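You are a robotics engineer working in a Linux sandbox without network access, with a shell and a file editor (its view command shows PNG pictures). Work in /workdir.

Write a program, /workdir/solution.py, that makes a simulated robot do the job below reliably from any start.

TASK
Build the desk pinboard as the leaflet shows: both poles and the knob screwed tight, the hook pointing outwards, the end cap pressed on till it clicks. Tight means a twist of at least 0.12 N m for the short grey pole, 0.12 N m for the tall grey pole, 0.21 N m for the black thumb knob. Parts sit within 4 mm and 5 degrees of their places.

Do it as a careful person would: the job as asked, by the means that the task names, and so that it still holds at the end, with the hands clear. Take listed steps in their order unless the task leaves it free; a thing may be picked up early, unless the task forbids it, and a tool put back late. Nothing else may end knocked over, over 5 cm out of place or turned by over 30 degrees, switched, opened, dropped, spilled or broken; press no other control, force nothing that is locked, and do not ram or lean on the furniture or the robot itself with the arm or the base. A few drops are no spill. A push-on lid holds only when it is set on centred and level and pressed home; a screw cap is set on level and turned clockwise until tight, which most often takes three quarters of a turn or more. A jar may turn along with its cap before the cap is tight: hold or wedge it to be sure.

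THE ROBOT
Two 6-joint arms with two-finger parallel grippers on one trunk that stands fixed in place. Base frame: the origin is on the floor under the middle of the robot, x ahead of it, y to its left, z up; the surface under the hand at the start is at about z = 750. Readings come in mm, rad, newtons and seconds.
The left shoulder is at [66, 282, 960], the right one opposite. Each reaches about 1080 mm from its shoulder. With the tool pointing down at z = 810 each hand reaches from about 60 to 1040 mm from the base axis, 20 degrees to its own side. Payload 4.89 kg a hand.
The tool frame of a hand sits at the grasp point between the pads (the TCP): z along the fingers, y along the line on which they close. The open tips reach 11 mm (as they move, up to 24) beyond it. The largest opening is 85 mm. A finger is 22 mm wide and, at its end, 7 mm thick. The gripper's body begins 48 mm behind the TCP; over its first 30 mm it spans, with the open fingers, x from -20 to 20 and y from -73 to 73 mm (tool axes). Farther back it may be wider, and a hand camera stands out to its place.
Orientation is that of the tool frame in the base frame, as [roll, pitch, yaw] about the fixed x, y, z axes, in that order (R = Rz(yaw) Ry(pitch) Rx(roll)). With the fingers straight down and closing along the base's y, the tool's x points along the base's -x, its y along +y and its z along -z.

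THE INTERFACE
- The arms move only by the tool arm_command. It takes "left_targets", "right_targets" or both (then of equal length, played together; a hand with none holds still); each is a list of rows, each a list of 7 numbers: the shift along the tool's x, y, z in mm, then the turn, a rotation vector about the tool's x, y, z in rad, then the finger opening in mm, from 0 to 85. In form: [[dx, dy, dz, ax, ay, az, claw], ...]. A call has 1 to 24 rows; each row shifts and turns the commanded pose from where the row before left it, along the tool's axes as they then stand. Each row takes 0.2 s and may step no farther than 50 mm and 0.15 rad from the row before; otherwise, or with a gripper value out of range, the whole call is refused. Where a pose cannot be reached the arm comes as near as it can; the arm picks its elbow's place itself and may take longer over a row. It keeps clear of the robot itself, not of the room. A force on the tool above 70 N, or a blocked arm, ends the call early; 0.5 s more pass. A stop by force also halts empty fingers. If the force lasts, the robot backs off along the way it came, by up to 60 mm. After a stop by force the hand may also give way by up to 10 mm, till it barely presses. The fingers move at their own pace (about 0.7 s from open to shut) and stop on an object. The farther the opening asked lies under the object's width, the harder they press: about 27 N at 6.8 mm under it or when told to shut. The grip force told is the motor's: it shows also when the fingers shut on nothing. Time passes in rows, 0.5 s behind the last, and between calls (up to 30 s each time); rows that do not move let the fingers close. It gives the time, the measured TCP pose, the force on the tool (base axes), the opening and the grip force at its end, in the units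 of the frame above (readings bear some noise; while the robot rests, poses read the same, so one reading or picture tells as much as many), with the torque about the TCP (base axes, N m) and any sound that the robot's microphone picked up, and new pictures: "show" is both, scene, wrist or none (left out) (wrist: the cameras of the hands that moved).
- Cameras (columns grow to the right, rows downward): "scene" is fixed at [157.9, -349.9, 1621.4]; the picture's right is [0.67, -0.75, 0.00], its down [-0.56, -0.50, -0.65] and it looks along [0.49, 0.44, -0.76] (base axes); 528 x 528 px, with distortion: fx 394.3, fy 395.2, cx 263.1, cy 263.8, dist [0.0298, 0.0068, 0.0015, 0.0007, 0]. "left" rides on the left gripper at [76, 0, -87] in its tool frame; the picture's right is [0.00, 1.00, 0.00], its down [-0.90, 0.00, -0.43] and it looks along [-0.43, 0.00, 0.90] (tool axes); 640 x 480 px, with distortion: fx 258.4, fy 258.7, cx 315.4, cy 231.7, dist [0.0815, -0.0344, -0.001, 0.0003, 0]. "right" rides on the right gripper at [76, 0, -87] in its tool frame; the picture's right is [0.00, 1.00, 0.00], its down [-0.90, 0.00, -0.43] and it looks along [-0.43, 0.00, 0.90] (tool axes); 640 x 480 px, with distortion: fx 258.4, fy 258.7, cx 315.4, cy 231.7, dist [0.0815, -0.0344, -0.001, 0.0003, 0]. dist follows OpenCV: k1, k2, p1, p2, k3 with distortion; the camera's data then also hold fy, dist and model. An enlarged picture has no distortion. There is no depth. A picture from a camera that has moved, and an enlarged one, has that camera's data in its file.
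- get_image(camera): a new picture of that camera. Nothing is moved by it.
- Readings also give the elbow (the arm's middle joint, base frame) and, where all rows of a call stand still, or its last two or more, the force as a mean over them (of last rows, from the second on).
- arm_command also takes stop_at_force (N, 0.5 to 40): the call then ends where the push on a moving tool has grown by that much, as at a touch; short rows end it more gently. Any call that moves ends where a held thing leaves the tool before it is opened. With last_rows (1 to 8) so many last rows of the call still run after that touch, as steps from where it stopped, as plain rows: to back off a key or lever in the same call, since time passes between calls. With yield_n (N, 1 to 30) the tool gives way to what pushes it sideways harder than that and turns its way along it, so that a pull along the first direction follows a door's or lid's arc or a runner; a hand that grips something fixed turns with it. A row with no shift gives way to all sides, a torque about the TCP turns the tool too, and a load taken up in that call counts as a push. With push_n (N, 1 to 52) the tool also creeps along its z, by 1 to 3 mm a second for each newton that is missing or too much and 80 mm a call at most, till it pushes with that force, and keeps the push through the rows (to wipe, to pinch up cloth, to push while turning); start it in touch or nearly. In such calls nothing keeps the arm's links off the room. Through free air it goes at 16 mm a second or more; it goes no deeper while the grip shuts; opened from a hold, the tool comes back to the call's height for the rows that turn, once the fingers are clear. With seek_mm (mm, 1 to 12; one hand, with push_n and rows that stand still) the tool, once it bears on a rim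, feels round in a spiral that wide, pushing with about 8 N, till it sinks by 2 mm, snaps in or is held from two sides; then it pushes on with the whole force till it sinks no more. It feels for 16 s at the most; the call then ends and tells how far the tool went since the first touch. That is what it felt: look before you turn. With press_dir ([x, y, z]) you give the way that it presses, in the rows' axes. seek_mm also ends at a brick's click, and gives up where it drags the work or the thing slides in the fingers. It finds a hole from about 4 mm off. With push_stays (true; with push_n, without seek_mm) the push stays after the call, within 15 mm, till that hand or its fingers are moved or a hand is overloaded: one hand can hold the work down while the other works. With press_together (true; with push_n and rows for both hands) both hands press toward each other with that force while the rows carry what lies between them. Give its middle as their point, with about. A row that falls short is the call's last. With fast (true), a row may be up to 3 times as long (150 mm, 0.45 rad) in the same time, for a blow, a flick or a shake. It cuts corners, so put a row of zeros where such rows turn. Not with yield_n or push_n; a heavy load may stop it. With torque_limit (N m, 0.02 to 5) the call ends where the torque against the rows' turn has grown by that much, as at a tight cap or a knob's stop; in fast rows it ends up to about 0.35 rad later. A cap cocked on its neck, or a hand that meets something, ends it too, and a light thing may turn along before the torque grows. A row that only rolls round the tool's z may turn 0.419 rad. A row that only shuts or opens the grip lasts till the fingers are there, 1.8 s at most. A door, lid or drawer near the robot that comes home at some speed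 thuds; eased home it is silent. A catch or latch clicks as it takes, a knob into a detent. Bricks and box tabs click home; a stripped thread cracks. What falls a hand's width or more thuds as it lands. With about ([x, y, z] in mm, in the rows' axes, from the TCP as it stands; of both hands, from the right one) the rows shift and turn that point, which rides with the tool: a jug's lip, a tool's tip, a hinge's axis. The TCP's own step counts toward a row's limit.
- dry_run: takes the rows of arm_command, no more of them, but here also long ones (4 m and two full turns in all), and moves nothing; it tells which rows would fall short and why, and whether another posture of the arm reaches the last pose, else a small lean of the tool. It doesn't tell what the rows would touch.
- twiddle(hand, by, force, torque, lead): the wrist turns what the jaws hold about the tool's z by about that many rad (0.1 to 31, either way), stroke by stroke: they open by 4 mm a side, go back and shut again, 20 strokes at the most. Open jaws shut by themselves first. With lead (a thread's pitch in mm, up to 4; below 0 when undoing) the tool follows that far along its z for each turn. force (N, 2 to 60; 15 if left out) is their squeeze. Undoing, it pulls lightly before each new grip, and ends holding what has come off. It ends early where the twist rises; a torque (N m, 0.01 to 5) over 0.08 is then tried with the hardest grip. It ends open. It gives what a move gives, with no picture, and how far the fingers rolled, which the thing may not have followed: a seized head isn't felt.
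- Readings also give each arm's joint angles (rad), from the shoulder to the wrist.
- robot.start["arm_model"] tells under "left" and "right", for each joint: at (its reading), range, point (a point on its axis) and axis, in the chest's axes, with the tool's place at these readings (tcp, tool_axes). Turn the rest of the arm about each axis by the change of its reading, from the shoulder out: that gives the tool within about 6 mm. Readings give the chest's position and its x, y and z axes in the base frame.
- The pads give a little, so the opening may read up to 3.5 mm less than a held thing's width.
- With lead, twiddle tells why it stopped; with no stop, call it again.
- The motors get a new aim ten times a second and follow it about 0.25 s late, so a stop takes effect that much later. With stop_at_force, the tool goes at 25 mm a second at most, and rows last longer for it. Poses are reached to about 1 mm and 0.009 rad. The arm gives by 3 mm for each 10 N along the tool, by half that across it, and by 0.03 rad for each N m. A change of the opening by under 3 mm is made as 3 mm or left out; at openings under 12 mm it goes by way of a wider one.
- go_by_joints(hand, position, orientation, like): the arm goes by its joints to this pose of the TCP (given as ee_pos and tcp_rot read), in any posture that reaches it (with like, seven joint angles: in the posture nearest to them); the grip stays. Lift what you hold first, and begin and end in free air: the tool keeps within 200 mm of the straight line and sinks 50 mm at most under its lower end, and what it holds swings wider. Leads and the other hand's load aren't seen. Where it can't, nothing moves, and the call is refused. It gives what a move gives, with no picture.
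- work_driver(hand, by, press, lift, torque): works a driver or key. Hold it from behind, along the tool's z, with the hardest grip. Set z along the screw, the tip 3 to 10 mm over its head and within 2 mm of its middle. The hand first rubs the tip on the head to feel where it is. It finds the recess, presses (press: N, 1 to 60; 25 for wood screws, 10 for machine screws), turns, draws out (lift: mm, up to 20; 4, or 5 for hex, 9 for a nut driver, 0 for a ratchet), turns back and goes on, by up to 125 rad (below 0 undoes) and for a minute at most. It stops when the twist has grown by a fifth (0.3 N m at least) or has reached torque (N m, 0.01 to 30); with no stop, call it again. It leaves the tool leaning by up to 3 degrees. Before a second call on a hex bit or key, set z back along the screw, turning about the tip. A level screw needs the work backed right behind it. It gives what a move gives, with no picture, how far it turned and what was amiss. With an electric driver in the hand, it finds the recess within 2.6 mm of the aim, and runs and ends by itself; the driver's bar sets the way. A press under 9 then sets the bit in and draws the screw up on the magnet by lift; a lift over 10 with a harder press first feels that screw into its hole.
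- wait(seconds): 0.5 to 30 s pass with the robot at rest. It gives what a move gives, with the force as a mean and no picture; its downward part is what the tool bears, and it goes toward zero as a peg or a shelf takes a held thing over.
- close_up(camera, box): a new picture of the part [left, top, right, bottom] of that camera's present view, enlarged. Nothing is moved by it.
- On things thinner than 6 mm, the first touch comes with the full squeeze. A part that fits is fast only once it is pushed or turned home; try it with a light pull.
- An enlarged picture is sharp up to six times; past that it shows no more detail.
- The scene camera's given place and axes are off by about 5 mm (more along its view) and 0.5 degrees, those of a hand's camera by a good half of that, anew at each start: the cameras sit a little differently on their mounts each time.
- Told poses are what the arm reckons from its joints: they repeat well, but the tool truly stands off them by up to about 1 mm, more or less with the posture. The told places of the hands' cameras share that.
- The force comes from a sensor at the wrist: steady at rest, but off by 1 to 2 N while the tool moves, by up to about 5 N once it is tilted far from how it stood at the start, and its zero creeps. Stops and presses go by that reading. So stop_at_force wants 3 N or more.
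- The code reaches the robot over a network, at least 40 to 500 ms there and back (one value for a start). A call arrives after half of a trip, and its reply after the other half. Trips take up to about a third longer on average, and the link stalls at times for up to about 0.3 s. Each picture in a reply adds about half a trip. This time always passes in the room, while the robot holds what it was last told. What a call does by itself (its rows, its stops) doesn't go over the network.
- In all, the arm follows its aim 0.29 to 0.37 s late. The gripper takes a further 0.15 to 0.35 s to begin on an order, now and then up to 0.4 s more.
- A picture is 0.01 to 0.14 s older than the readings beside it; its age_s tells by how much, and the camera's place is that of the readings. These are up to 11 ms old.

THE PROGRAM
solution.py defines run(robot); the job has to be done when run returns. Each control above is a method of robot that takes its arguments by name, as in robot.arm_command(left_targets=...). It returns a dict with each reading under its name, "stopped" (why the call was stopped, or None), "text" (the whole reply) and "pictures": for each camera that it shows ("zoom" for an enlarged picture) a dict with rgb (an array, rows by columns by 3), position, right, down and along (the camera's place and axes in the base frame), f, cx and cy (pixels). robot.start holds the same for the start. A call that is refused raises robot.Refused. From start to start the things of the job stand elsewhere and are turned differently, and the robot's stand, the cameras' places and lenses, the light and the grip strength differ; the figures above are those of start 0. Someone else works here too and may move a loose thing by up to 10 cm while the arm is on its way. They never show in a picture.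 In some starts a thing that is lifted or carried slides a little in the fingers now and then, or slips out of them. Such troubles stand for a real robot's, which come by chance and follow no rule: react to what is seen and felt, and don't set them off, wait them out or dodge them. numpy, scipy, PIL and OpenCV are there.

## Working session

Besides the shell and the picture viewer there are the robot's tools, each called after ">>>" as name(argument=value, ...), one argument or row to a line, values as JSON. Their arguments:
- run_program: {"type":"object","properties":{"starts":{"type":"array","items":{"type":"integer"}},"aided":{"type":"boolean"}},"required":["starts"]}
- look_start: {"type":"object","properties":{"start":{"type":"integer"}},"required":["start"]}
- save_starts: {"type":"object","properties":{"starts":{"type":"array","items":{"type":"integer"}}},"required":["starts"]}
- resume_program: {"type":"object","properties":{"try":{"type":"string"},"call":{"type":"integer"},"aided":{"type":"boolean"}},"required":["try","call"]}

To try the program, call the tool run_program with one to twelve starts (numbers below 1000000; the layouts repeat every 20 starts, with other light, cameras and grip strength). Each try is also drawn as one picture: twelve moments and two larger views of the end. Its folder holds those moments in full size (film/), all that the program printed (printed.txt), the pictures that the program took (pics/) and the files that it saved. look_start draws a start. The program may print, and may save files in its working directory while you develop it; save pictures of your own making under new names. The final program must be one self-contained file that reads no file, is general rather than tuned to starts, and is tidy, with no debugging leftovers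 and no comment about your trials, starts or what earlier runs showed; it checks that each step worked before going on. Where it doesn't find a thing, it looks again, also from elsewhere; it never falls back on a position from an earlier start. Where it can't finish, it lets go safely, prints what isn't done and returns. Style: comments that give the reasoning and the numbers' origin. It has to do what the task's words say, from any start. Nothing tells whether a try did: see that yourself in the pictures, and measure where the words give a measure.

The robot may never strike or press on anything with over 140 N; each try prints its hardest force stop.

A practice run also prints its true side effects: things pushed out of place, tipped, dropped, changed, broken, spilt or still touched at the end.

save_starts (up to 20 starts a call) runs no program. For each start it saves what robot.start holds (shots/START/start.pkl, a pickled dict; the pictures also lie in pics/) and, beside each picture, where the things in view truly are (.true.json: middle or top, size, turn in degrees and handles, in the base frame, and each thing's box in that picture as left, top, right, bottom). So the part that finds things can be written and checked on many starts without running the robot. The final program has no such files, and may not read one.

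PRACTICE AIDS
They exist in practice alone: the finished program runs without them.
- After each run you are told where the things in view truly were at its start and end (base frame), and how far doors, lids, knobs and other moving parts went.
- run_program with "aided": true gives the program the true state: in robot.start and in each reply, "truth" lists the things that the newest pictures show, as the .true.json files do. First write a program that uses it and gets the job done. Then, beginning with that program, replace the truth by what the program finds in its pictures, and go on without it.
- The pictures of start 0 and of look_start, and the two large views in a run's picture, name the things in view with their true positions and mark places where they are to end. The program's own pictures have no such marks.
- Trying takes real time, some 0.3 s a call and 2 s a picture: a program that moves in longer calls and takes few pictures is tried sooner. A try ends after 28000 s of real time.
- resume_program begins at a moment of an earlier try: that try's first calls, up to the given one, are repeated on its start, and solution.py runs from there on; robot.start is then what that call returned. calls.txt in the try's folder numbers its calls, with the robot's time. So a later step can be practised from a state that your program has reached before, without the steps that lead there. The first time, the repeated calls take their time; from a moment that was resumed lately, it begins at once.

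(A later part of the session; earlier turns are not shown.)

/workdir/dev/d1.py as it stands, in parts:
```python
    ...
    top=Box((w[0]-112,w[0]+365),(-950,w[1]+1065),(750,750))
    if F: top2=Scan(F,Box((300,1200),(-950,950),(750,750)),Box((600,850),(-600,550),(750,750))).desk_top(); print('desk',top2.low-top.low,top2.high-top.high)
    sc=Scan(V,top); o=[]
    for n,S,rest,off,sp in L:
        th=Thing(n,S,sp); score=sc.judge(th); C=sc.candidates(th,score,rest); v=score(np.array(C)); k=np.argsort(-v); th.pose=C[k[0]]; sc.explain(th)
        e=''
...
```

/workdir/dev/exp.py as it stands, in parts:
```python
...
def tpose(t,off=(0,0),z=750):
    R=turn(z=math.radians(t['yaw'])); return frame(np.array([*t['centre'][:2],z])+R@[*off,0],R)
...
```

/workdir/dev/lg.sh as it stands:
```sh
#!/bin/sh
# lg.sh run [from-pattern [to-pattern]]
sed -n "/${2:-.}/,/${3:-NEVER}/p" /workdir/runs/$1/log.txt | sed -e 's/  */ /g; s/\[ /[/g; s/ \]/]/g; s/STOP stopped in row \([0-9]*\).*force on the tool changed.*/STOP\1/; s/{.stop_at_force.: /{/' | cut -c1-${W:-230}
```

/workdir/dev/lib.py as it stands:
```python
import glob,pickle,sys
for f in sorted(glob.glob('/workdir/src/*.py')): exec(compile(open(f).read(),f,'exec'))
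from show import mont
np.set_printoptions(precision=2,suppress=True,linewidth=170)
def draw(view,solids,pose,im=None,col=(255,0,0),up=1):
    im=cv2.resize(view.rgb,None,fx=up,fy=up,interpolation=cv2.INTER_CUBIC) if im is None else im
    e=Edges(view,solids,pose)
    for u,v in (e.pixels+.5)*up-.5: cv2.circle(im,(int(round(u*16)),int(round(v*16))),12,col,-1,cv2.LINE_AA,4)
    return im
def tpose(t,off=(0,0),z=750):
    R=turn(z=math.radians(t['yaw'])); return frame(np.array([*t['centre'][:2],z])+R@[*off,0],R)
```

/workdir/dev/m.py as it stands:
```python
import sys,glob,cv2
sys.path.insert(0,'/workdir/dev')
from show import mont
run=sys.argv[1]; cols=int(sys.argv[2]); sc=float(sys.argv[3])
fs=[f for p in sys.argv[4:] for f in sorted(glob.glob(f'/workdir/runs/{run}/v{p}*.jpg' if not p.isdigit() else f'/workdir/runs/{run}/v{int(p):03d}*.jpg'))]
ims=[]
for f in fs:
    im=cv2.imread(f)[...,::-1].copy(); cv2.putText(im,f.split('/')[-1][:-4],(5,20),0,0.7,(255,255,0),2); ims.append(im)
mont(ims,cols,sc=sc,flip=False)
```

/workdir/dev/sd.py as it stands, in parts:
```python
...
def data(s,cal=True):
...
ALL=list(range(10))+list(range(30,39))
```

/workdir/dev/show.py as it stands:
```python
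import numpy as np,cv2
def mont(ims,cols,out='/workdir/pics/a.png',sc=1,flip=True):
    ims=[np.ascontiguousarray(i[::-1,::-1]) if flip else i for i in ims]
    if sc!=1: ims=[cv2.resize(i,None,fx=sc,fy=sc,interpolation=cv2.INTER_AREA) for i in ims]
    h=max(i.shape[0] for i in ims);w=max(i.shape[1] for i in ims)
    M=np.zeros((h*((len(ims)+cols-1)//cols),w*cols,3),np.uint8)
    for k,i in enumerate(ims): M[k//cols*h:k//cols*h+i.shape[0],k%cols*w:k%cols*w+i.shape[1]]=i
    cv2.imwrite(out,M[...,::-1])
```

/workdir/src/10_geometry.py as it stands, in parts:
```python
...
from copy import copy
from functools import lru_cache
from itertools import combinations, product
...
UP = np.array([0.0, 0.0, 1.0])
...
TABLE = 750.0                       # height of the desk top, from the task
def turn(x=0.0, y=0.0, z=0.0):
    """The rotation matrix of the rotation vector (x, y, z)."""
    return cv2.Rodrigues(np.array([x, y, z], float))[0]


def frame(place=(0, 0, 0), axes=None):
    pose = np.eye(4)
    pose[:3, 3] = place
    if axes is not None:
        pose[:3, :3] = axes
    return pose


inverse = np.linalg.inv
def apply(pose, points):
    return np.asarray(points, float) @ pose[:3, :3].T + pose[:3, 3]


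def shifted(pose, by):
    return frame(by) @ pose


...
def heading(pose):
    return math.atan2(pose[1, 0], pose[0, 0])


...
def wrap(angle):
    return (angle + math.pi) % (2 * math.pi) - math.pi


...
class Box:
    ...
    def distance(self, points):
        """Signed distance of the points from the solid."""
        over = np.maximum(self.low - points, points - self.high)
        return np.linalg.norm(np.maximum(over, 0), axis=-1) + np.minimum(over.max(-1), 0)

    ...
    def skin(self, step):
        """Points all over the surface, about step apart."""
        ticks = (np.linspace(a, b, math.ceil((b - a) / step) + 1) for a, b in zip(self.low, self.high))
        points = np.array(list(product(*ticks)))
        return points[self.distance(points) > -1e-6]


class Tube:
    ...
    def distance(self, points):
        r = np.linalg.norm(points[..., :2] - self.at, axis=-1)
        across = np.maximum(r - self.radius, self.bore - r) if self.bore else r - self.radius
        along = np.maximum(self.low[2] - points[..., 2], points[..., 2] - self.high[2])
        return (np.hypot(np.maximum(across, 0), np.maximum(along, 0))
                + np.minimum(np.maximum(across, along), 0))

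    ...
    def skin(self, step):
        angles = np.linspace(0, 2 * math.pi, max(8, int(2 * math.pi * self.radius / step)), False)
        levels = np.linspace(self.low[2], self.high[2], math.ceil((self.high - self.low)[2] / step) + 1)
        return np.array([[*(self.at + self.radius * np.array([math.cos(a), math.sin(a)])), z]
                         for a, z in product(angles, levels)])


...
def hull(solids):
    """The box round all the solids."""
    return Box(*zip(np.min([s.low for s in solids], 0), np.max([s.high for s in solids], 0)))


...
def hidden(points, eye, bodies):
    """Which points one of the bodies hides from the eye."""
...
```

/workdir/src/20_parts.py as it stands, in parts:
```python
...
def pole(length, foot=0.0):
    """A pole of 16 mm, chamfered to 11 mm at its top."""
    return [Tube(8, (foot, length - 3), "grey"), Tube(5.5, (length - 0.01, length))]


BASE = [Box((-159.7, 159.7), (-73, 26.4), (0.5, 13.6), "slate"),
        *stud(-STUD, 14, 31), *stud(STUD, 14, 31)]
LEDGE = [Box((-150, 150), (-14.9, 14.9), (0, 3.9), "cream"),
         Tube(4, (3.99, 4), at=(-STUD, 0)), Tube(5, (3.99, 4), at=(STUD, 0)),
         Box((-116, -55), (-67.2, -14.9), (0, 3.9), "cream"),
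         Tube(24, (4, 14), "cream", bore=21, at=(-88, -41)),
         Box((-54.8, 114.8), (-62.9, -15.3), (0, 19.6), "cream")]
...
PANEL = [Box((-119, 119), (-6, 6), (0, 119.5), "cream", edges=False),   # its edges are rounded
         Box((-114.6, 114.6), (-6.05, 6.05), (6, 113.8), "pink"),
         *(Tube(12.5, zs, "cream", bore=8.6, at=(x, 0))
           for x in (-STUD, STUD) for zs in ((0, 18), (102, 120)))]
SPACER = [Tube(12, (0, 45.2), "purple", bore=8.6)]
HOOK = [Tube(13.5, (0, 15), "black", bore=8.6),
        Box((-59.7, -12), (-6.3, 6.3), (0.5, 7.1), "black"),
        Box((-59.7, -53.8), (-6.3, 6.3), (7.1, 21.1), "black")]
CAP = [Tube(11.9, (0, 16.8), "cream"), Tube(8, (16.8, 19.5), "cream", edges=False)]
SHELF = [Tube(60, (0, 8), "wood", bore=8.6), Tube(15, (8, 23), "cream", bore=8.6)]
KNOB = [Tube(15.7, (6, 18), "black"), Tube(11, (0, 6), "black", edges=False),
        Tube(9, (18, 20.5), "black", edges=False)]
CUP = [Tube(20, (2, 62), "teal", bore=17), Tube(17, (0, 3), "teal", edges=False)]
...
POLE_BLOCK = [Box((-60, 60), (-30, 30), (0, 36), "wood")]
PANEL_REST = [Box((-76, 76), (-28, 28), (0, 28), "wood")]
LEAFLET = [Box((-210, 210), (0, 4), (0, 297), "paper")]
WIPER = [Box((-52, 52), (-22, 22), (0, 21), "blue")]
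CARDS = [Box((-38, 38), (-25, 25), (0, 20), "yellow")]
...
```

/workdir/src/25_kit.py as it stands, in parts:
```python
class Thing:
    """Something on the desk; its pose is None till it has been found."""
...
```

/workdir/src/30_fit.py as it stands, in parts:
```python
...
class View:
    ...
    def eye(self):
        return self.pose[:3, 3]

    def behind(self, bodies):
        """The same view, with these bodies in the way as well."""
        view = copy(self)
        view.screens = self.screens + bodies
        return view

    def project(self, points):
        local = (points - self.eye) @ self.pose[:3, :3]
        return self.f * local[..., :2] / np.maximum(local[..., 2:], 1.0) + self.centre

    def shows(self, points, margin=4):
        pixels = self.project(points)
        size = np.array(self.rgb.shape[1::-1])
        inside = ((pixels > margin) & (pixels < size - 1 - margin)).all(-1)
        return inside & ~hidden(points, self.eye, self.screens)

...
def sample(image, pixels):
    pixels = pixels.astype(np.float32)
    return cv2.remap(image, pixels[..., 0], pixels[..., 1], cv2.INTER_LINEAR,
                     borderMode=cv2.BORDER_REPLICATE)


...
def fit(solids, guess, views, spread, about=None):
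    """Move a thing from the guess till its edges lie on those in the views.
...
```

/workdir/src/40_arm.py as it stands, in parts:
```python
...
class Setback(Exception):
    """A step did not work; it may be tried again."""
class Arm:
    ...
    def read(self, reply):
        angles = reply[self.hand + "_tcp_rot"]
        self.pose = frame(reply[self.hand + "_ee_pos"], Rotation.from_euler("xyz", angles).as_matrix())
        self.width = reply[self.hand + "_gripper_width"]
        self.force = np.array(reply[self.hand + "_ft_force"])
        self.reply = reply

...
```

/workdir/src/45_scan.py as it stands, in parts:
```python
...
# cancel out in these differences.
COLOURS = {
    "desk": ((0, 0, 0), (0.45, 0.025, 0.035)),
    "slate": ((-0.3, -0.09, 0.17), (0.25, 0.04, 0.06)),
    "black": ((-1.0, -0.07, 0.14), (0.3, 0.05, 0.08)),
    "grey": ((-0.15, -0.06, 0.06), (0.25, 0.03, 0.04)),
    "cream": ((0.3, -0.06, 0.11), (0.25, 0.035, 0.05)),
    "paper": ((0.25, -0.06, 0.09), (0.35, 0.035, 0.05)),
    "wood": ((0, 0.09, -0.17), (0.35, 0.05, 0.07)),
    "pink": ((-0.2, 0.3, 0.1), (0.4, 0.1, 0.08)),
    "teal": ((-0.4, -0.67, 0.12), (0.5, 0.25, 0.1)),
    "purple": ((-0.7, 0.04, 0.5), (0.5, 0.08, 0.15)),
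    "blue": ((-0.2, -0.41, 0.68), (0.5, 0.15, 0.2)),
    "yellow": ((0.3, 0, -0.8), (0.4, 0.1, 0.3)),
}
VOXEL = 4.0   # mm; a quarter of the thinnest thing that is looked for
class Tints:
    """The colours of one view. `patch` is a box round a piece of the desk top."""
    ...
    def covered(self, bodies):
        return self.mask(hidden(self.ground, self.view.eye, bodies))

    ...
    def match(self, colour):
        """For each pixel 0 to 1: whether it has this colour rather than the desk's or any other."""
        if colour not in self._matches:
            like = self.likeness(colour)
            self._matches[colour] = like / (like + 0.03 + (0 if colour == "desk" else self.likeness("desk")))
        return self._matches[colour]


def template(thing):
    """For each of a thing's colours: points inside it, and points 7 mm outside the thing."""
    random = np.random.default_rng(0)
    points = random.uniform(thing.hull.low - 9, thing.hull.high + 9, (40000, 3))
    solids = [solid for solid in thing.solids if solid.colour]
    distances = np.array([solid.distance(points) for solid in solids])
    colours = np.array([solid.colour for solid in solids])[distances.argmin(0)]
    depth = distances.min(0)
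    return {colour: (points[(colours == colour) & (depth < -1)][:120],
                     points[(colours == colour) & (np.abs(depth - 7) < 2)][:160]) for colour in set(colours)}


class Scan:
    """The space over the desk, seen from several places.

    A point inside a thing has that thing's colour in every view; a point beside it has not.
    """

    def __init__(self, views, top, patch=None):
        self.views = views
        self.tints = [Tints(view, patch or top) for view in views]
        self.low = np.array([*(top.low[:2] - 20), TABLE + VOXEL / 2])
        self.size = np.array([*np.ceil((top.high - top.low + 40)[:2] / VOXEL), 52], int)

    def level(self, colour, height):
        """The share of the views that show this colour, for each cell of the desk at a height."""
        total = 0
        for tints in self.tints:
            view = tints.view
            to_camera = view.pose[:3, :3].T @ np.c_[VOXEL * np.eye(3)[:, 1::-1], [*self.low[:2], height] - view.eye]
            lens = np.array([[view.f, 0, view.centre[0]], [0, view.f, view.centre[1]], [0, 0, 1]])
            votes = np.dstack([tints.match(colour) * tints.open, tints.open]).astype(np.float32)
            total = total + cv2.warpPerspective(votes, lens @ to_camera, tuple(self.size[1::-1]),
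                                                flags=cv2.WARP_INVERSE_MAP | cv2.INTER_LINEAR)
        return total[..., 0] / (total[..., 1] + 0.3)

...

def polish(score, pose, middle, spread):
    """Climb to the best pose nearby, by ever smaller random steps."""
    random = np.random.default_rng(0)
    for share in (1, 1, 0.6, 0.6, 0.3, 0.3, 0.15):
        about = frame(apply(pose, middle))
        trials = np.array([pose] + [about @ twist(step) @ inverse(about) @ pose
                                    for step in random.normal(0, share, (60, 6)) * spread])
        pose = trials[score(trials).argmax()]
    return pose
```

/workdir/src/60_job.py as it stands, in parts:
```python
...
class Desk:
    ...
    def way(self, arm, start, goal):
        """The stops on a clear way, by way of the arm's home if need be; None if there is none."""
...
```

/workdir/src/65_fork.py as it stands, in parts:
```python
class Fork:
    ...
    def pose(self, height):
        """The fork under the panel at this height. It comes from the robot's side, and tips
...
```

```bash
cd /workdir/dev; cat > col2.py <<'E'
from sd import *
I=np.eye(4); up6=frame((0,0,6)); tilt=frame(axes=turn(x=-.24))
MOD={'pinboard base':(BASE,(0,23.3),I),'pen ledge':(LEDGE,(0,26),I),'short grey pole':(pole(145,32),(0,0),up6),'tall grey pole':(pole(187,32),(0,0),up6),
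'pink felt panel':(PANEL,(0,0),up6),'purple spacer':(SPACER,(0,0),I),'headset hook':(HOOK,(23.3,0),I),'cream end cap':(CAP,(0,0),I),'small maple shelf':(SHELF,(0,0),I),
'black thumb knob':(KNOB,(0,0),I),'teal pen cup':(CUP,(0,0),I),'pole block':(POLE_BLOCK,(0,0),I),'board wiper':(WIPER,(0,0),I),'yellow card pack':(CARDS,(0,0),I),'pinboard leaflet':(LEAFLET,(0,-66),tilt)}
if __name__=='__main__':
  rng=np.random.default_rng(0); out={}
  for s in ALL:
    F,V,T=data(s); w=T['board wiper']['centre']; top=Box((w[0]-112,w[0]+365),(-950,w[1]+1065),(750,750))
    P={n:tpose(T[n],o)@r for n,(S,o,r) in MOD.items() if n in T}
    for v in V:
        t=Tints(v,top)
        G=rng.uniform(top.low+[5,500,0],top.high-[5,5,0],(1500,3)); B=[(P[n],MOD[n][0]) for n in P]
        G=G[v.shows(G)&~hidden(G,v.eye,B)]; G=G[np.min([hull(S).distance(apply(inverse(p),G)) for p,S in B],0)>6]
        if len(G): out.setdefault('desk',[]).append(sample(t.tints,v.project(G)[None])[0])
        for n in P:
            for so in MOD[n][0]:
                if not so.colour: continue
                Q=rng.uniform(so.low,so.high,(600,3)); Q=Q[so.distance(Q)<-1.4]; Q=apply(P[n],Q)
                if not len(Q): continue
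                Q=Q[v.shows(Q)&~hidden(Q,v.eye,[(P[m],MOD[m][0]) for m in P if m!=n])]
                if len(Q)<10: continue
                out.setdefault(n+' '+so.colour,[]).append(sample(t.tints,v.project(Q[:100])[None])[0])
  for k,v in out.items():
    a=np.vstack(v)
    print(f'{k:26s}',*[f'{c}{np.percentile(a[:,i],[5,25,50,75,95])}' for i,c in enumerate('Lab')])
E
python3 col2.py
```

```text
desk                       L[-0.12 -0.01  0.02  0.04  0.07] a[-0.01 -0.    0.    0.    0.01] b[-0.01 -0.   -0.    0.    0.01]
pinboard base slate        L[-0.35 -0.28 -0.23 -0.17 -0.06] a[-0.1  -0.09 -0.09 -0.08 -0.07] b[0.14 0.16 0.17 0.18 0.19]
pen ledge cream            L[-0.1   0.23  0.34  0.4   0.46] a[-0.09 -0.06 -0.05 -0.05 -0.03] b[0.07 0.09 0.1  0.11 0.12]
pink felt panel cream      L[-0.31 -0.07  0.21  0.45  0.67] a[-0.07 -0.06 -0.05  0.08  0.24] b[0.06 0.08 0.09 0.11 0.12]
pink felt panel pink       L[-0.31 -0.16 -0.04  0.31  0.71] a[-0.07  0.01  0.22  0.24  0.25] b[0.06 0.07 0.08 0.09 0.12]
headset hook black         L[-1.34 -0.97 -0.86 -0.76 -0.58] a[-0.09 -0.08 -0.07 -0.05 -0.01] b[0.04 0.1  0.13 0.16 0.18]
small maple shelf wood     L[0.06 0.16 0.21 0.25 0.33] a[0.01 0.05 0.06 0.07 0.09] b[-0.19 -0.16 -0.13 -0.11 -0.02]
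small maple shelf cream    L[-0.1   0.37  0.5   0.58  0.68] a[-0.08 -0.07 -0.06 -0.05  0.01] b[0.01 0.09 0.1  0.11 0.12]
teal pen cup teal          L[-1.12 -0.45 -0.21 -0.05  0.08] a[-1.24 -0.9  -0.69 -0.49 -0.28] b[0.06 0.1  0.13 0.17 0.19]
pinboard leaflet paper     L[-0.41  0.06  0.28  0.37  0.54] a[-0.09 -0.07 -0.06 -0.05  0.06] b[0.04 0.08 0.1  0.1  0.12]
short grey pole grey       L[-0.34 -0.25 -0.14  0.    0.22] a[-0.09 -0.07 -0.06 -0.03  0.01] b[-0.03  0.01  0.04  0.06  0.08]
tall grey pole grey        L[-0.5  -0.38 -0.24 -0.09  0.08] a[-0.09 -0.07 -0.05 -0.03  0.01] b[-0.04  0.01  0.04  0.06  0.08]
purple spacer purple       L[-1.64 -0.92 -0.65 -0.41 -0.24] a[-0.01  0.02  0.03  0.06  0.08] b[0.24 0.4  0.49 0.6  0.79]
cream end cap cream        L[-0.24  0.28  0.36  0.42  0.47] a[-0.1  -0.06 -0.06 -0.05 -0.01] b[0.03 0.09 0.1  0.11 0.13]
black thumb knob black     L[-1.02 -0.88 -0.7  -0.5  -0.32] a[-0.09 -0.08 -0.08 -0.07 -0.03] b[0.08 0.14 0.15 0.15 0.17]
pole block wood            L[-0.51 -0.03  0.09  0.15  0.23] a[0.07 0.08 0.09 0.11 0.15] b[-0.26 -0.19 -0.17 -0.14 -0.11]
board wiper blue           L[-0.88 -0.28 -0.16 -0.08  0.02] a[-0.49 -0.43 -0.37 -0.32 -0.28] b[0.52 0.57 0.63 0.68 0.73]
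yellow card pack yellow    L[-0.14  0.4   0.46  0.51  0.6 ] a[-0.14 -0.1  -0.08 -0.02  0.03] b[-0.89 -0.76 -0.47  0.17  0.24]
```

```bash
cd /workdir; python3 - <<'E'
s=open('src/45_scan.py').read()
a=s.index('COLOURS = {'); b=s.index('VOXEL =')
s=s[:a]+'''COLOURS = {
    "desk": ((0, 0, 0), (0.45, 0.016, 0.022)),
    "slate": ((-0.23, -0.09, 0.17), (0.14, 0.025, 0.03)),
    "black": ((-0.85, -0.075, 0.135), (0.22, 0.03, 0.045)),
    "grey": ((-0.17, -0.055, 0.04), (0.2, 0.03, 0.03)),
    "cream": ((0.33, -0.055, 0.1), (0.2, 0.025, 0.025)),
    "wood": ((0.1, 0.08, -0.15), (0.3, 0.03, 0.045)),
    "pink": ((-0.08, 0.23, 0.08), (0.25, 0.04, 0.03)),
    "teal": ((-0.3, -0.7, 0.13), (0.45, 0.25, 0.06)),
    "purple": ((-0.7, 0.03, 0.5), (0.45, 0.05, 0.15)),
    "blue": ((-0.2, -0.37, 0.63), (0.35, 0.08, 0.1)),
    "yellow": ((0.45, -0.06, -0.78), (0.3, 0.07, 0.15)),
}
'''+s[b:]
a=s.index('def template'); b=s.index('class Scan')
s=s[:a]+'''def inner_points(thing):
    """For each of a thing's colours, points a little under its surface."""
    points = np.random.default_rng(0).uniform(thing.hull.low, thing.hull.high, (40000, 3))
    solids = [solid for solid in thing.solids if solid.colour]
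    distances = np.array([solid.distance(points) for solid in solids])
    colours = np.array([solid.colour for solid in solids])[distances.argmin(0)]
    under_skin = np.abs(distances.min(0) + 2.5) < 1.5
    return {colour: points[(colours == colour) & under_skin][:200] for colour in set(colours)}


def ring_points(thing, rest):
    """Points on the desk 4 to 10 mm round a thing that rests in this way, in its own frame."""
    corners = apply(rest, thing.hull.skin(1000))
    grid = np.mgrid[tuple(slice(a - 12, b + 12, 2) for a, b in zip(corners.min(0)[:2], corners.max(0)))]
    points = np.c_[grid.reshape(2, -1).T, np.full(grid[0].size, -1)]
    bare = ~hidden(points, 1e6 * UP, [(rest, thing.solids)])
    away = 2 * cv2.distanceTransform(np.uint8(bare).reshape(grid[0].shape), cv2.DIST_L2, 5).ravel()
    return apply(inverse(rest), np.random.default_rng(0).permutation(points[(away > 4) & (away < 10)])[:200])


'''+s[b:]
a=s.index('    def level('); b=s.index('def polish')
s=s[:a]+'''    def votes(self, colour, height):
        """For each view and each cell at this height: whether it shows the colour, and whether it counts."""
        layers = []
        for tints in self.tints:
            view = tints.view
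            to_camera = view.pose[:3, :3].T @ np.c_[VOXEL * np.eye(3)[:, 1::-1], [*self.low[:2], height] - view.eye]
            lens = np.array([[view.f, 0, view.centre[0]], [0, view.f, view.centre[1]], [0, 0, 1]])
            layers.append([cv2.warpPerspective(image, lens @ to_camera, tuple(self.size[1::-1]),
                                               flags=cv2.WARP_INVERSE_MAP | cv2.INTER_LINEAR)
                           for image in (tints.match(colour) * tints.open, np.float32(tints.open))])
        return np.array(layers).swapaxes(0, 1)

    def volume(self, colour):
        """The share of the views that show this colour, for each cell of the space."""
        levels = (self.votes(colour, self.low[2] + VOXEL * k).sum(1) for k in range(self.size[2]))
        return np.dstack([shown / (counted + 0.3) for shown, counted in levels])

    def cells(self, places):
        cells = np.clip(np.rint((places - self.low) / VOXEL).astype(int), 0, self.size - 1)
        return tuple(np.moveaxis(cells, -1, 0))

    def desk_top(self):
        """The box round the largest piece of desk colour."""
        bare = cv2.morphologyEx(np.uint8(self.bare > 0.5), cv2.MORPH_OPEN, np.ones((7, 7)))
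        pieces = cv2.connectedComponentsWithStats(bare)[2][1:]
        if not len(pieces) or pieces[:, 4].max() * VOXEL ** 2 < 300 ** 2:
            raise Setback("the desk is not in view")
        column, row, width, depth, _ = pieces[pieces[:, 4].argmax()]
        corner = self.low[:2] + VOXEL * np.array([row, column])
        return Box(*zip(corner, corner + VOXEL * np.array([depth - 1, width - 1])), (TABLE, TABLE))

    def explain(self, thing):
        """Take the pixels that show a thing out of the search for the next ones."""
        for tints in self.tints:
            cover = cv2.dilate(np.uint8(tints.covered([thing.body])), np.ones((3, 3))) > 0
            if thing.solids is not LEAFLET:   # which has pictures of all the parts on it
                cover &= sum(tints.match(solid.colour) for solid in thing.solids if solid.colour) > 0.2
            tints.open = tints.open & ~cover

    def judge(self, thing):
        """A function that tells for poses of the thing, up to 1, whether its colours are
        seen there, with bare desk round it."""
        groups = [(points, self.volume(colour)) for colour, points in inner_points(thing).items()]

        def score(poses, ring, use=None):
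            def mean(points, table):
                places = points[:use] @ poses[:, :3, :3].transpose(0, 2, 1) + poses[:, None, :3, 3]
                return table[self.cells(places)[:table.ndim]].mean(1)
            return np.mean([mean(*group) for group in groups], 0) * (0.3 + 0.7 * mean(ring, self.bare))
        return score

    def candidates(self, thing, judge, rest, count=3):
        """The best few (score, pose) pairs for a thing that rests on the desk in this way."""
        middle = (thing.hull.low + thing.hull.high) / 2
        rest = shifted(rest, apply(rest, middle) * [-1, -1, 0])
        score = partial(judge, ring=ring_points(thing, rest))
        places = self.low + VOXEL * np.mgrid[5:self.size[0] - 5:2, 5:self.size[1] - 5:2, :1].reshape(3, -1).T
        shortlist = []
        for yaw in [0] if thing.round and abs(rest[2, 2]) > 0.9 else np.radians(range(0, 360, 10)):
            poses = np.tile(frame(TABLE * UP, turn(z=yaw)) @ rest, (len(places), 1, 1))
            poses[:, :2, 3] += places[:, :2]
            shortlist.append(poses[np.argsort(-score(poses, use=10))[:200]])
        poses = np.vstack(shortlist)
        poses, found = poses[np.argsort(-score(poses))], []
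        while len(poses) and len(found) < count:
            found.append(polish(score, poses[0], middle, (5, 5, 0, 0, 0, 0.06)))
            poses = poses[np.linalg.norm((poses - poses[0])[:, :3] @ [*middle, 1], axis=1) > 30]
        return found


'''+s[b:]
s=s.replace("    return pose\n","    return score(pose[None])[0], pose\n")
s=s.replace("52], int)\n","52], int)\n        self.bare = self.votes(\"desk\", TABLE)[0].max(0)   # where any view shows the desk\n")
open('src/45_scan.py','w').write(s)
s=open('src/10_geometry.py').read().replace('import lru_cache','import lru_cache, partial'); open('src/10_geometry.py','w').write(s)
s=open('src/20_parts.py').read().replace('LEAFLET = [Box((-210, 210), (0, 4), (0, 297), "paper")]','LEAFLET = [Box((-210, 210), (0, 4), (0, 297)), Box((-210, 210), (0, 4), (0, 80), "cream", edges=False)]'); open('src/20_parts.py','w').write(s)
s=open('dev/d1.py').read()
s=s.replace("C=sc.candidates(th,score,rest); v=score(np.array(C));","v,C=zip(*sc.candidates(th,score,rest)); v=np.array(v);")
s=s.replace("; print('desk',top2.low-top.low,top2.high-top.high)","; print('desk',(top2.low-top.low)[0],(top2.high-top.high)[:2],end=' ')")
open('dev/d1.py','w').write(s)
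E
cd dev; (python3 d1.py 30 31 32 > /tmp/a & python3 d1.py 0 3 6 > /tmp/b; wait); cat /tmp/a /tmp/b
```

```text
desk 0.0 [-5. -6.] 30 leafl 45/179 64:62|leafl ?-73,434 55:53|panel 6/1 31:29|base 3/0 86:76|ledge 418/-180 50:49|shelf 4 72:36|cup 5 37:25|pole 242 43:42|pole 172 43:43|block 3/-1 68:51|space 6 72:13|hook 4/-1 75:42|knob 4 73:31|cap 5 76:59|wiper 7/1 71:69|pack 6/0 39:23 14s
desk -4.0 [-5. -6.] 31 leafl 50/177 62:59|leafl ?281,343 55:52|panel 7/0 34:28|base 42/-180 87:86|ledge 8/-1 67:63|shelf 6 66:30|cup 5 51:25|pole 186 46:46|pole 79 45:40|block 6/1 69:51|space 7 66:13|hook 4/-3 65:39|knob 5 74:28|cap 302 65:63|wiper 9/-0 69:68|pack 6/0 38:23 13s
desk -2.0 [ 1. -6.] 32 leafl 53/180 64:60|leafl ?13,498 60:58|panel 6/2 32:32|base 50/-178 87:87|ledge 896/-90 50:48|shelf 6 76:34|cup 6 54:28|pole 186 45:45|pole 145 46:38|block 2/0 70:51|space 6 72:13|hook 2/-2 61:42|knob 1 75:33|cap 355 67:64|wiper 1/-0 76:74|pack 3/-2 49:26 12s
0 leafl 49/-178 58:58|leafl ?-6,558 58:57|panel 11/-1 30:29|base 3/1 82:82|ledge 445/-179 45:43|shelf 6 70:29|cup 6 56:27|pole 161 38:34|pole 83 35:35|block 9/-0 63:45|space 6 60:8|hook 4/-3 51:36|knob 8 68:31|cap 7 78:55|wiper 7/-1 54:47|pack 7/-5 32:23 9s
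3 leafl 50/-177 60:57|leafl 686/-173 59:58|panel 8/0 30:30|base 46/-179 86:85|ledge 397/104 42:41|shelf 1 73:34|cup 3 53:52|pole 180 41:40|pole 148 39:37|block 4/-0 64:46|space 3 63:13|hook 2/-2 67:43|knob 4 49:32|cap 5 73:62|wiper 7/2 54:53|pack 4/1 31:24 8s
6 leafl 58/178 58:56|leafl ?236,429 56:53|panel 2/3 33:33|base 46/180 86:85|ledge 3/1 62:53|shelf 5 72:24|cup 2 55:28|pole 93 45:45|pole 118 41:33|block 4/-0 46:45|space 2 72:15|hook 3/0 67:40|knob 2 73:28|cap 2 53:50|wiper 1/2 49:49|pack 3/-0 31:22 8s
```

```bash
cd /workdir; cat > dev/d2.py <<'E'
from sd import *
import time
I=np.eye(4); up6=frame((0,0,6))
L=[('pen ledge',LEDGE,I,(0,26),1),('pinboard leaflet',LEAFLET,frame(axes=turn(x=-.24)),(0,-66),1),('kit box leaflet',LEAFLET,frame(axes=turn(x=-.24)),(0,-66),1),('pink felt panel',PANEL,up6,(0,0),2),('pinboard base',BASE,I,(0,23.3),1),
('small maple shelf',SHELF,I,(0,0),24),('teal pen cup',CUP,I,(0,0),24),('pole block',POLE_BLOCK,I,(0,0),2),
('purple spacer',SPACER,I,(0,0),24),('headset hook',HOOK,I,(23.3,0),1),('black thumb knob',KNOB,I,(0,0),24),('cream end cap',CAP,I,(0,0),24),('board wiper',WIPER,I,(0,0),2),('yellow card pack',CARDS,I,(0,0),2)]
for s in map(int,sys.argv[2:]):
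    F,V,T=data(s,sys.argv[1]=='c'); w=T['board wiper']['centre']; t0=time.time()
    top=Box((w[0]-112,w[0]+365),(-950,w[1]+1065),(750,750))
    sc=Scan(V,top); o=[]; B=[]
    for n,S,rest,off,sp in L:
        th=Thing(n,S,sp); score=sc.judge(th); R=[]
        for v,P in sc.candidates(th,score,rest,4):
            if S is LEAFLET and P[1,0]>0: continue
            f=fit(S,P,[x.behind(B) for x in V],(10,10,0,0,0,0 if sp>2 else .06)); R.append((v+f.support,v,f.support,f.pose))
        R.sort(key=lambda r:-r[0]); R+=[(0,0,0,I)]*2; th.pose=R[0][3]; sc.explain(th); B.append(th.body)
        if n in T:
            P=tpose(T[n],off); e=f"{np.linalg.norm((P-th.pose)[:2,3]):.0f}"+('' if sp>2 else f"/{math.degrees(wrap(sp*(heading(th.pose)-heading(P)))/sp):.0f}")
        else: e=f'?{th.pose[0,3]-w[0]:.0f},{th.pose[1,3]-w[1]:.0f}'
        o.append(f"{n.split()[-1][:5]} {e} {100*R[0][1]:.0f}+{100*R[0][2]:.0f}:{100*R[1][1]:.0f}+{100*R[1][2]:.0f}")
    print(s,'|'.join(o),f'{time.time()-t0:.0f}s',flush=True)
    if len(sys.argv)==3:
        ims=[]
        for v in V:
            im=v.rgb.copy()
            for P,S in B: im=draw(v,S,P,im)
            ims.append(im)
        mont(ims,4,sc=.75)
E
cd dev; export OMP_NUM_THREADS=1; (python3 d2.py c 30  > /tmp/a & python3 d2.py u 31 6 > /tmp/b; wait); cat /tmp/a /tmp/b
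```

```text
30 ledge 0/0 76+81:76+81|leafl 781/89 0+0:0+0|leafl ?-560,485 0+0:0+0|panel 1/0 31+83:31+83|base 46/-180 86+60:78+59|shelf 0 72+91:35+15|cup 1 34+95:24+18|block 0/1 68+77:46+29|space 0 70+84:12+50|hook 0/-0 73+78:39+31|knob 0 77+92:30+18|cap 0 73+83:58+32|wiper 1/0 70+84:69+84|pack 1/-0 39+90:25+19 19s
31 ledge 6/-0 67+82:60+48|leafl 781/88 0+0:0+0|leafl ?-560,485 0+0:0+0|panel 477/-12 28+36:28+35|base 39/180 86+54:73+43|shelf 7 66+91:32+22|cup 6 51+75:22+19|block 7/-0 69+78:69+78|space 7 66+78:11+34|hook 6/-1 65+67:39+32|knob 6 74+82:31+22|cap 205 60+29:66+22|wiper 6/0 69+56:68+54|pack 7/0 38+79:23+32 19s
6 ledge 1/0 62+74:51+33|leafl 845/90 0+0:0+0|leafl ?-610,485 0+0:0+0|panel 2/-1 34+72:33+71|base 2/-0 85+73:86+50|shelf 3 72+80:33+15|cup 1 55+72:28+16|block 3/0 46+68:45+25|space 1 73+67:73+67|hook 1/0 67+69:39+36|knob 2 73+86:27+21|cap 165 61+37:61+22|wiper 4/0 49+90:49+90|pack 6/-0 31+65:22+23 11s
```

View /workdir/pics/a.png

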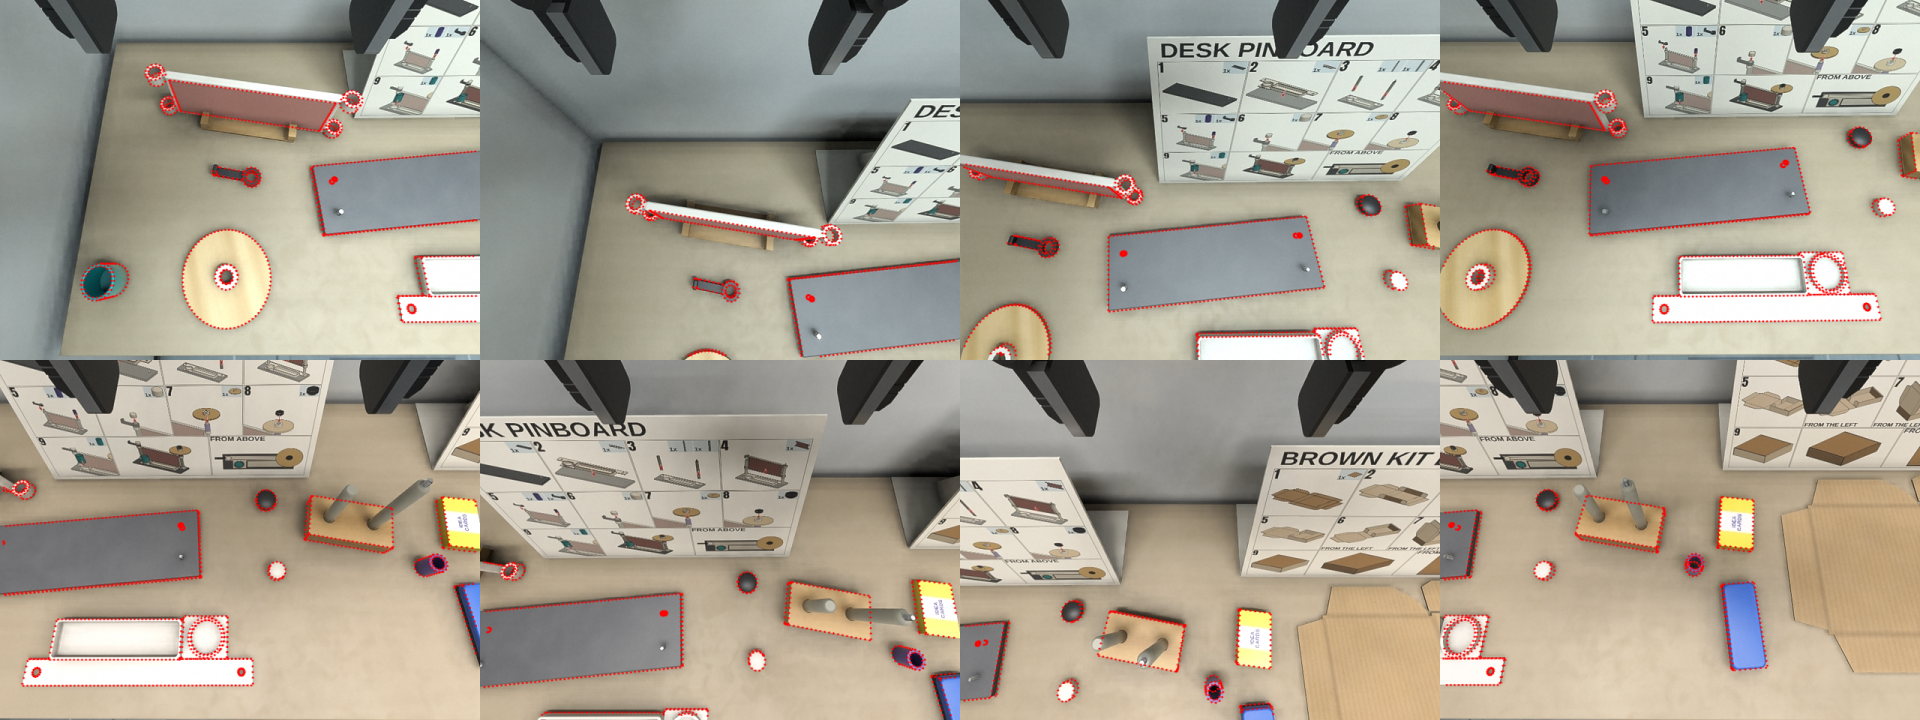

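```bash
cd /workdir/dev; python3 - <<'E'
from sd import *
ims=[]
for s in (30,36):
    F,V,T=data(s); w=T['board wiper']['centre']; back,left=w[0]+365,w[1]+1065
    for v in (V[0],V[1]):
        im=np.clip(v.rgb.astype(float)*1.5-40,0,255).astype(np.uint8)
        for (dx,dy),c in(((20,20),(255,0,0)),((55,20),(0,0,255)),((0,0),(0,255,0))):
            P=np.array([[back+dx,left+dy,z] for z in range(600,1200,15)])
            for u in v.project(P): cv2.circle(im,tuple(map(int,u)),1,c,-1)
        ims.append(im)
mont(ims,4,sc=.75)
E
```

```text
(no output)
```

View /workdir/pics/a.png

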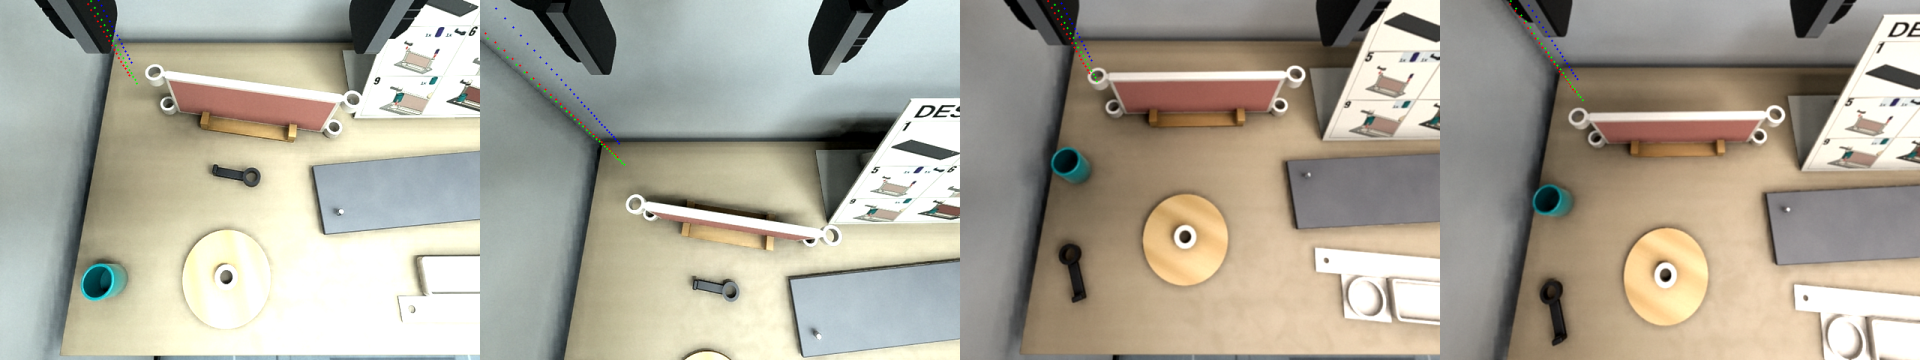

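```bash
cd /workdir; W=200 sh dev/lg.sh 026_start10 '===== panel' '===== spacer' | grep -B7 -A3 SETBACK | head -24; n=$(W=200 sh dev/lg.sh 026_start10 '===== panel' '===== spacer' | grep -B1 SETBACK | head -1 | sed 's/.*fit v\([0-9]*\).*/\1/'); python3 dev/m.py 026_start10 4 0.75 $n $((n+1)) $((n+2)) $((n+3)) $((n-4)) $((n-3)) $((n-2)) $((n-1))
```

```text
 [left n3 {} miss3.6] t595 p[636.7 40.8 917.9] F[-0.2 -0.5 0.2] T[0.08 -0.05 -0.02] w11.5 
 [left n18 {6} miss6.0] t602 p[636.9 40.5 885.4] F[1.6 -0.7 -2.5] T[0.1 0.06 -0.04] w12.1 STOP16
 [left n14 {} miss3.6] t613 p[397.3 369.6 1197.6] F[0.8 -0.5 -0.8] T[-0.02 0.06 -0.01] w23.9 
 lookouts left [-220. 59. 138.] [135. 135. 191.] (0.8s)
 fit v87 panel_see_board [634.61 70.59 750.02] r[-0.2 -0.08 94.84] sup 0.89 n524 shift [0.75 -1.35 0.02] r[-0.07 -0.18 -0.16]
 fit v89 panel_see_board [632.93 70.84 750.32] r[0.01 -0.07 95.12] sup 0.78 n463 shift [-0.88 -1.15 0.32] r[0.05 -0.04 0.12]
 fit v91 panel_sight [631.7 72.27 766.12] r[0.49 -1.02 96.66] sup 0.40 n1134 shift [-2.09 0.3 -1.88] r[0.96 -0.29 1.67]
SETBACK the panel is not seen where it should be
SEARCH panel
 truth {'name': 'pink felt panel', 'centre': [634.0, 72.0, 841.0], 'size': [295.0, 25.0, 120.0], 'yaw': 95.0, 'tilt': 1, 'foot_top_z': [779.0, 903.0]}
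 choose panel: left Hold(x=-30, y=0, floor=88, width=12, heading=3.141592653589793) lean 0 roll 1.10 (0.7s)
--
 fit v97 panel_loose [632.17 69.17 756.08] r[0.04 0.11 94.3] sup 0.24 n35 shift [-1.83 -2.83 0.08] r[-0.05 0.09 -0.7]
SEARCH panel
 truth {'name': 'pink felt panel', 'centre': [634.0, 72.0, 841.0], 'size': [295.0, 25.0, 120.0], 'yaw': 95.0, 'tilt': 1, 'foot_top_z': [779.0, 903.0]}
 choose panel: left Hold(x=-30, y=0, floor=88, width=12, heading=3.141592653589793) lean 0 roll 1.10 (0.4s)
 fit v98 panel_loose [632.32 67.81 756.11] r[0.05 0.21 94.31] sup 0.34 n30 shift [-1.68 -4.19 0.11] r[-0.1 0.16 -0.69]
SEARCH panel
 truth {'name': 'pink felt panel', 'centre': [634.0, 72.0, 841.0], 'size': [295.0, 25.0, 120.0], 'yaw': 95.0, 'tilt': 1, 'foot_top_z': [779.0, 903.0]}
SETBACK the panel does not stay where it was seen
SEARCH panel
 truth {'name': 'pink felt panel', 'centre': [634.0, 72.0, 841.0], 'size': [295.0, 25.0, 120.0], 'yaw': 95.0, 'tilt': 1, 'foot_top_z': [779.0, 903.0]}
===== spacer
```

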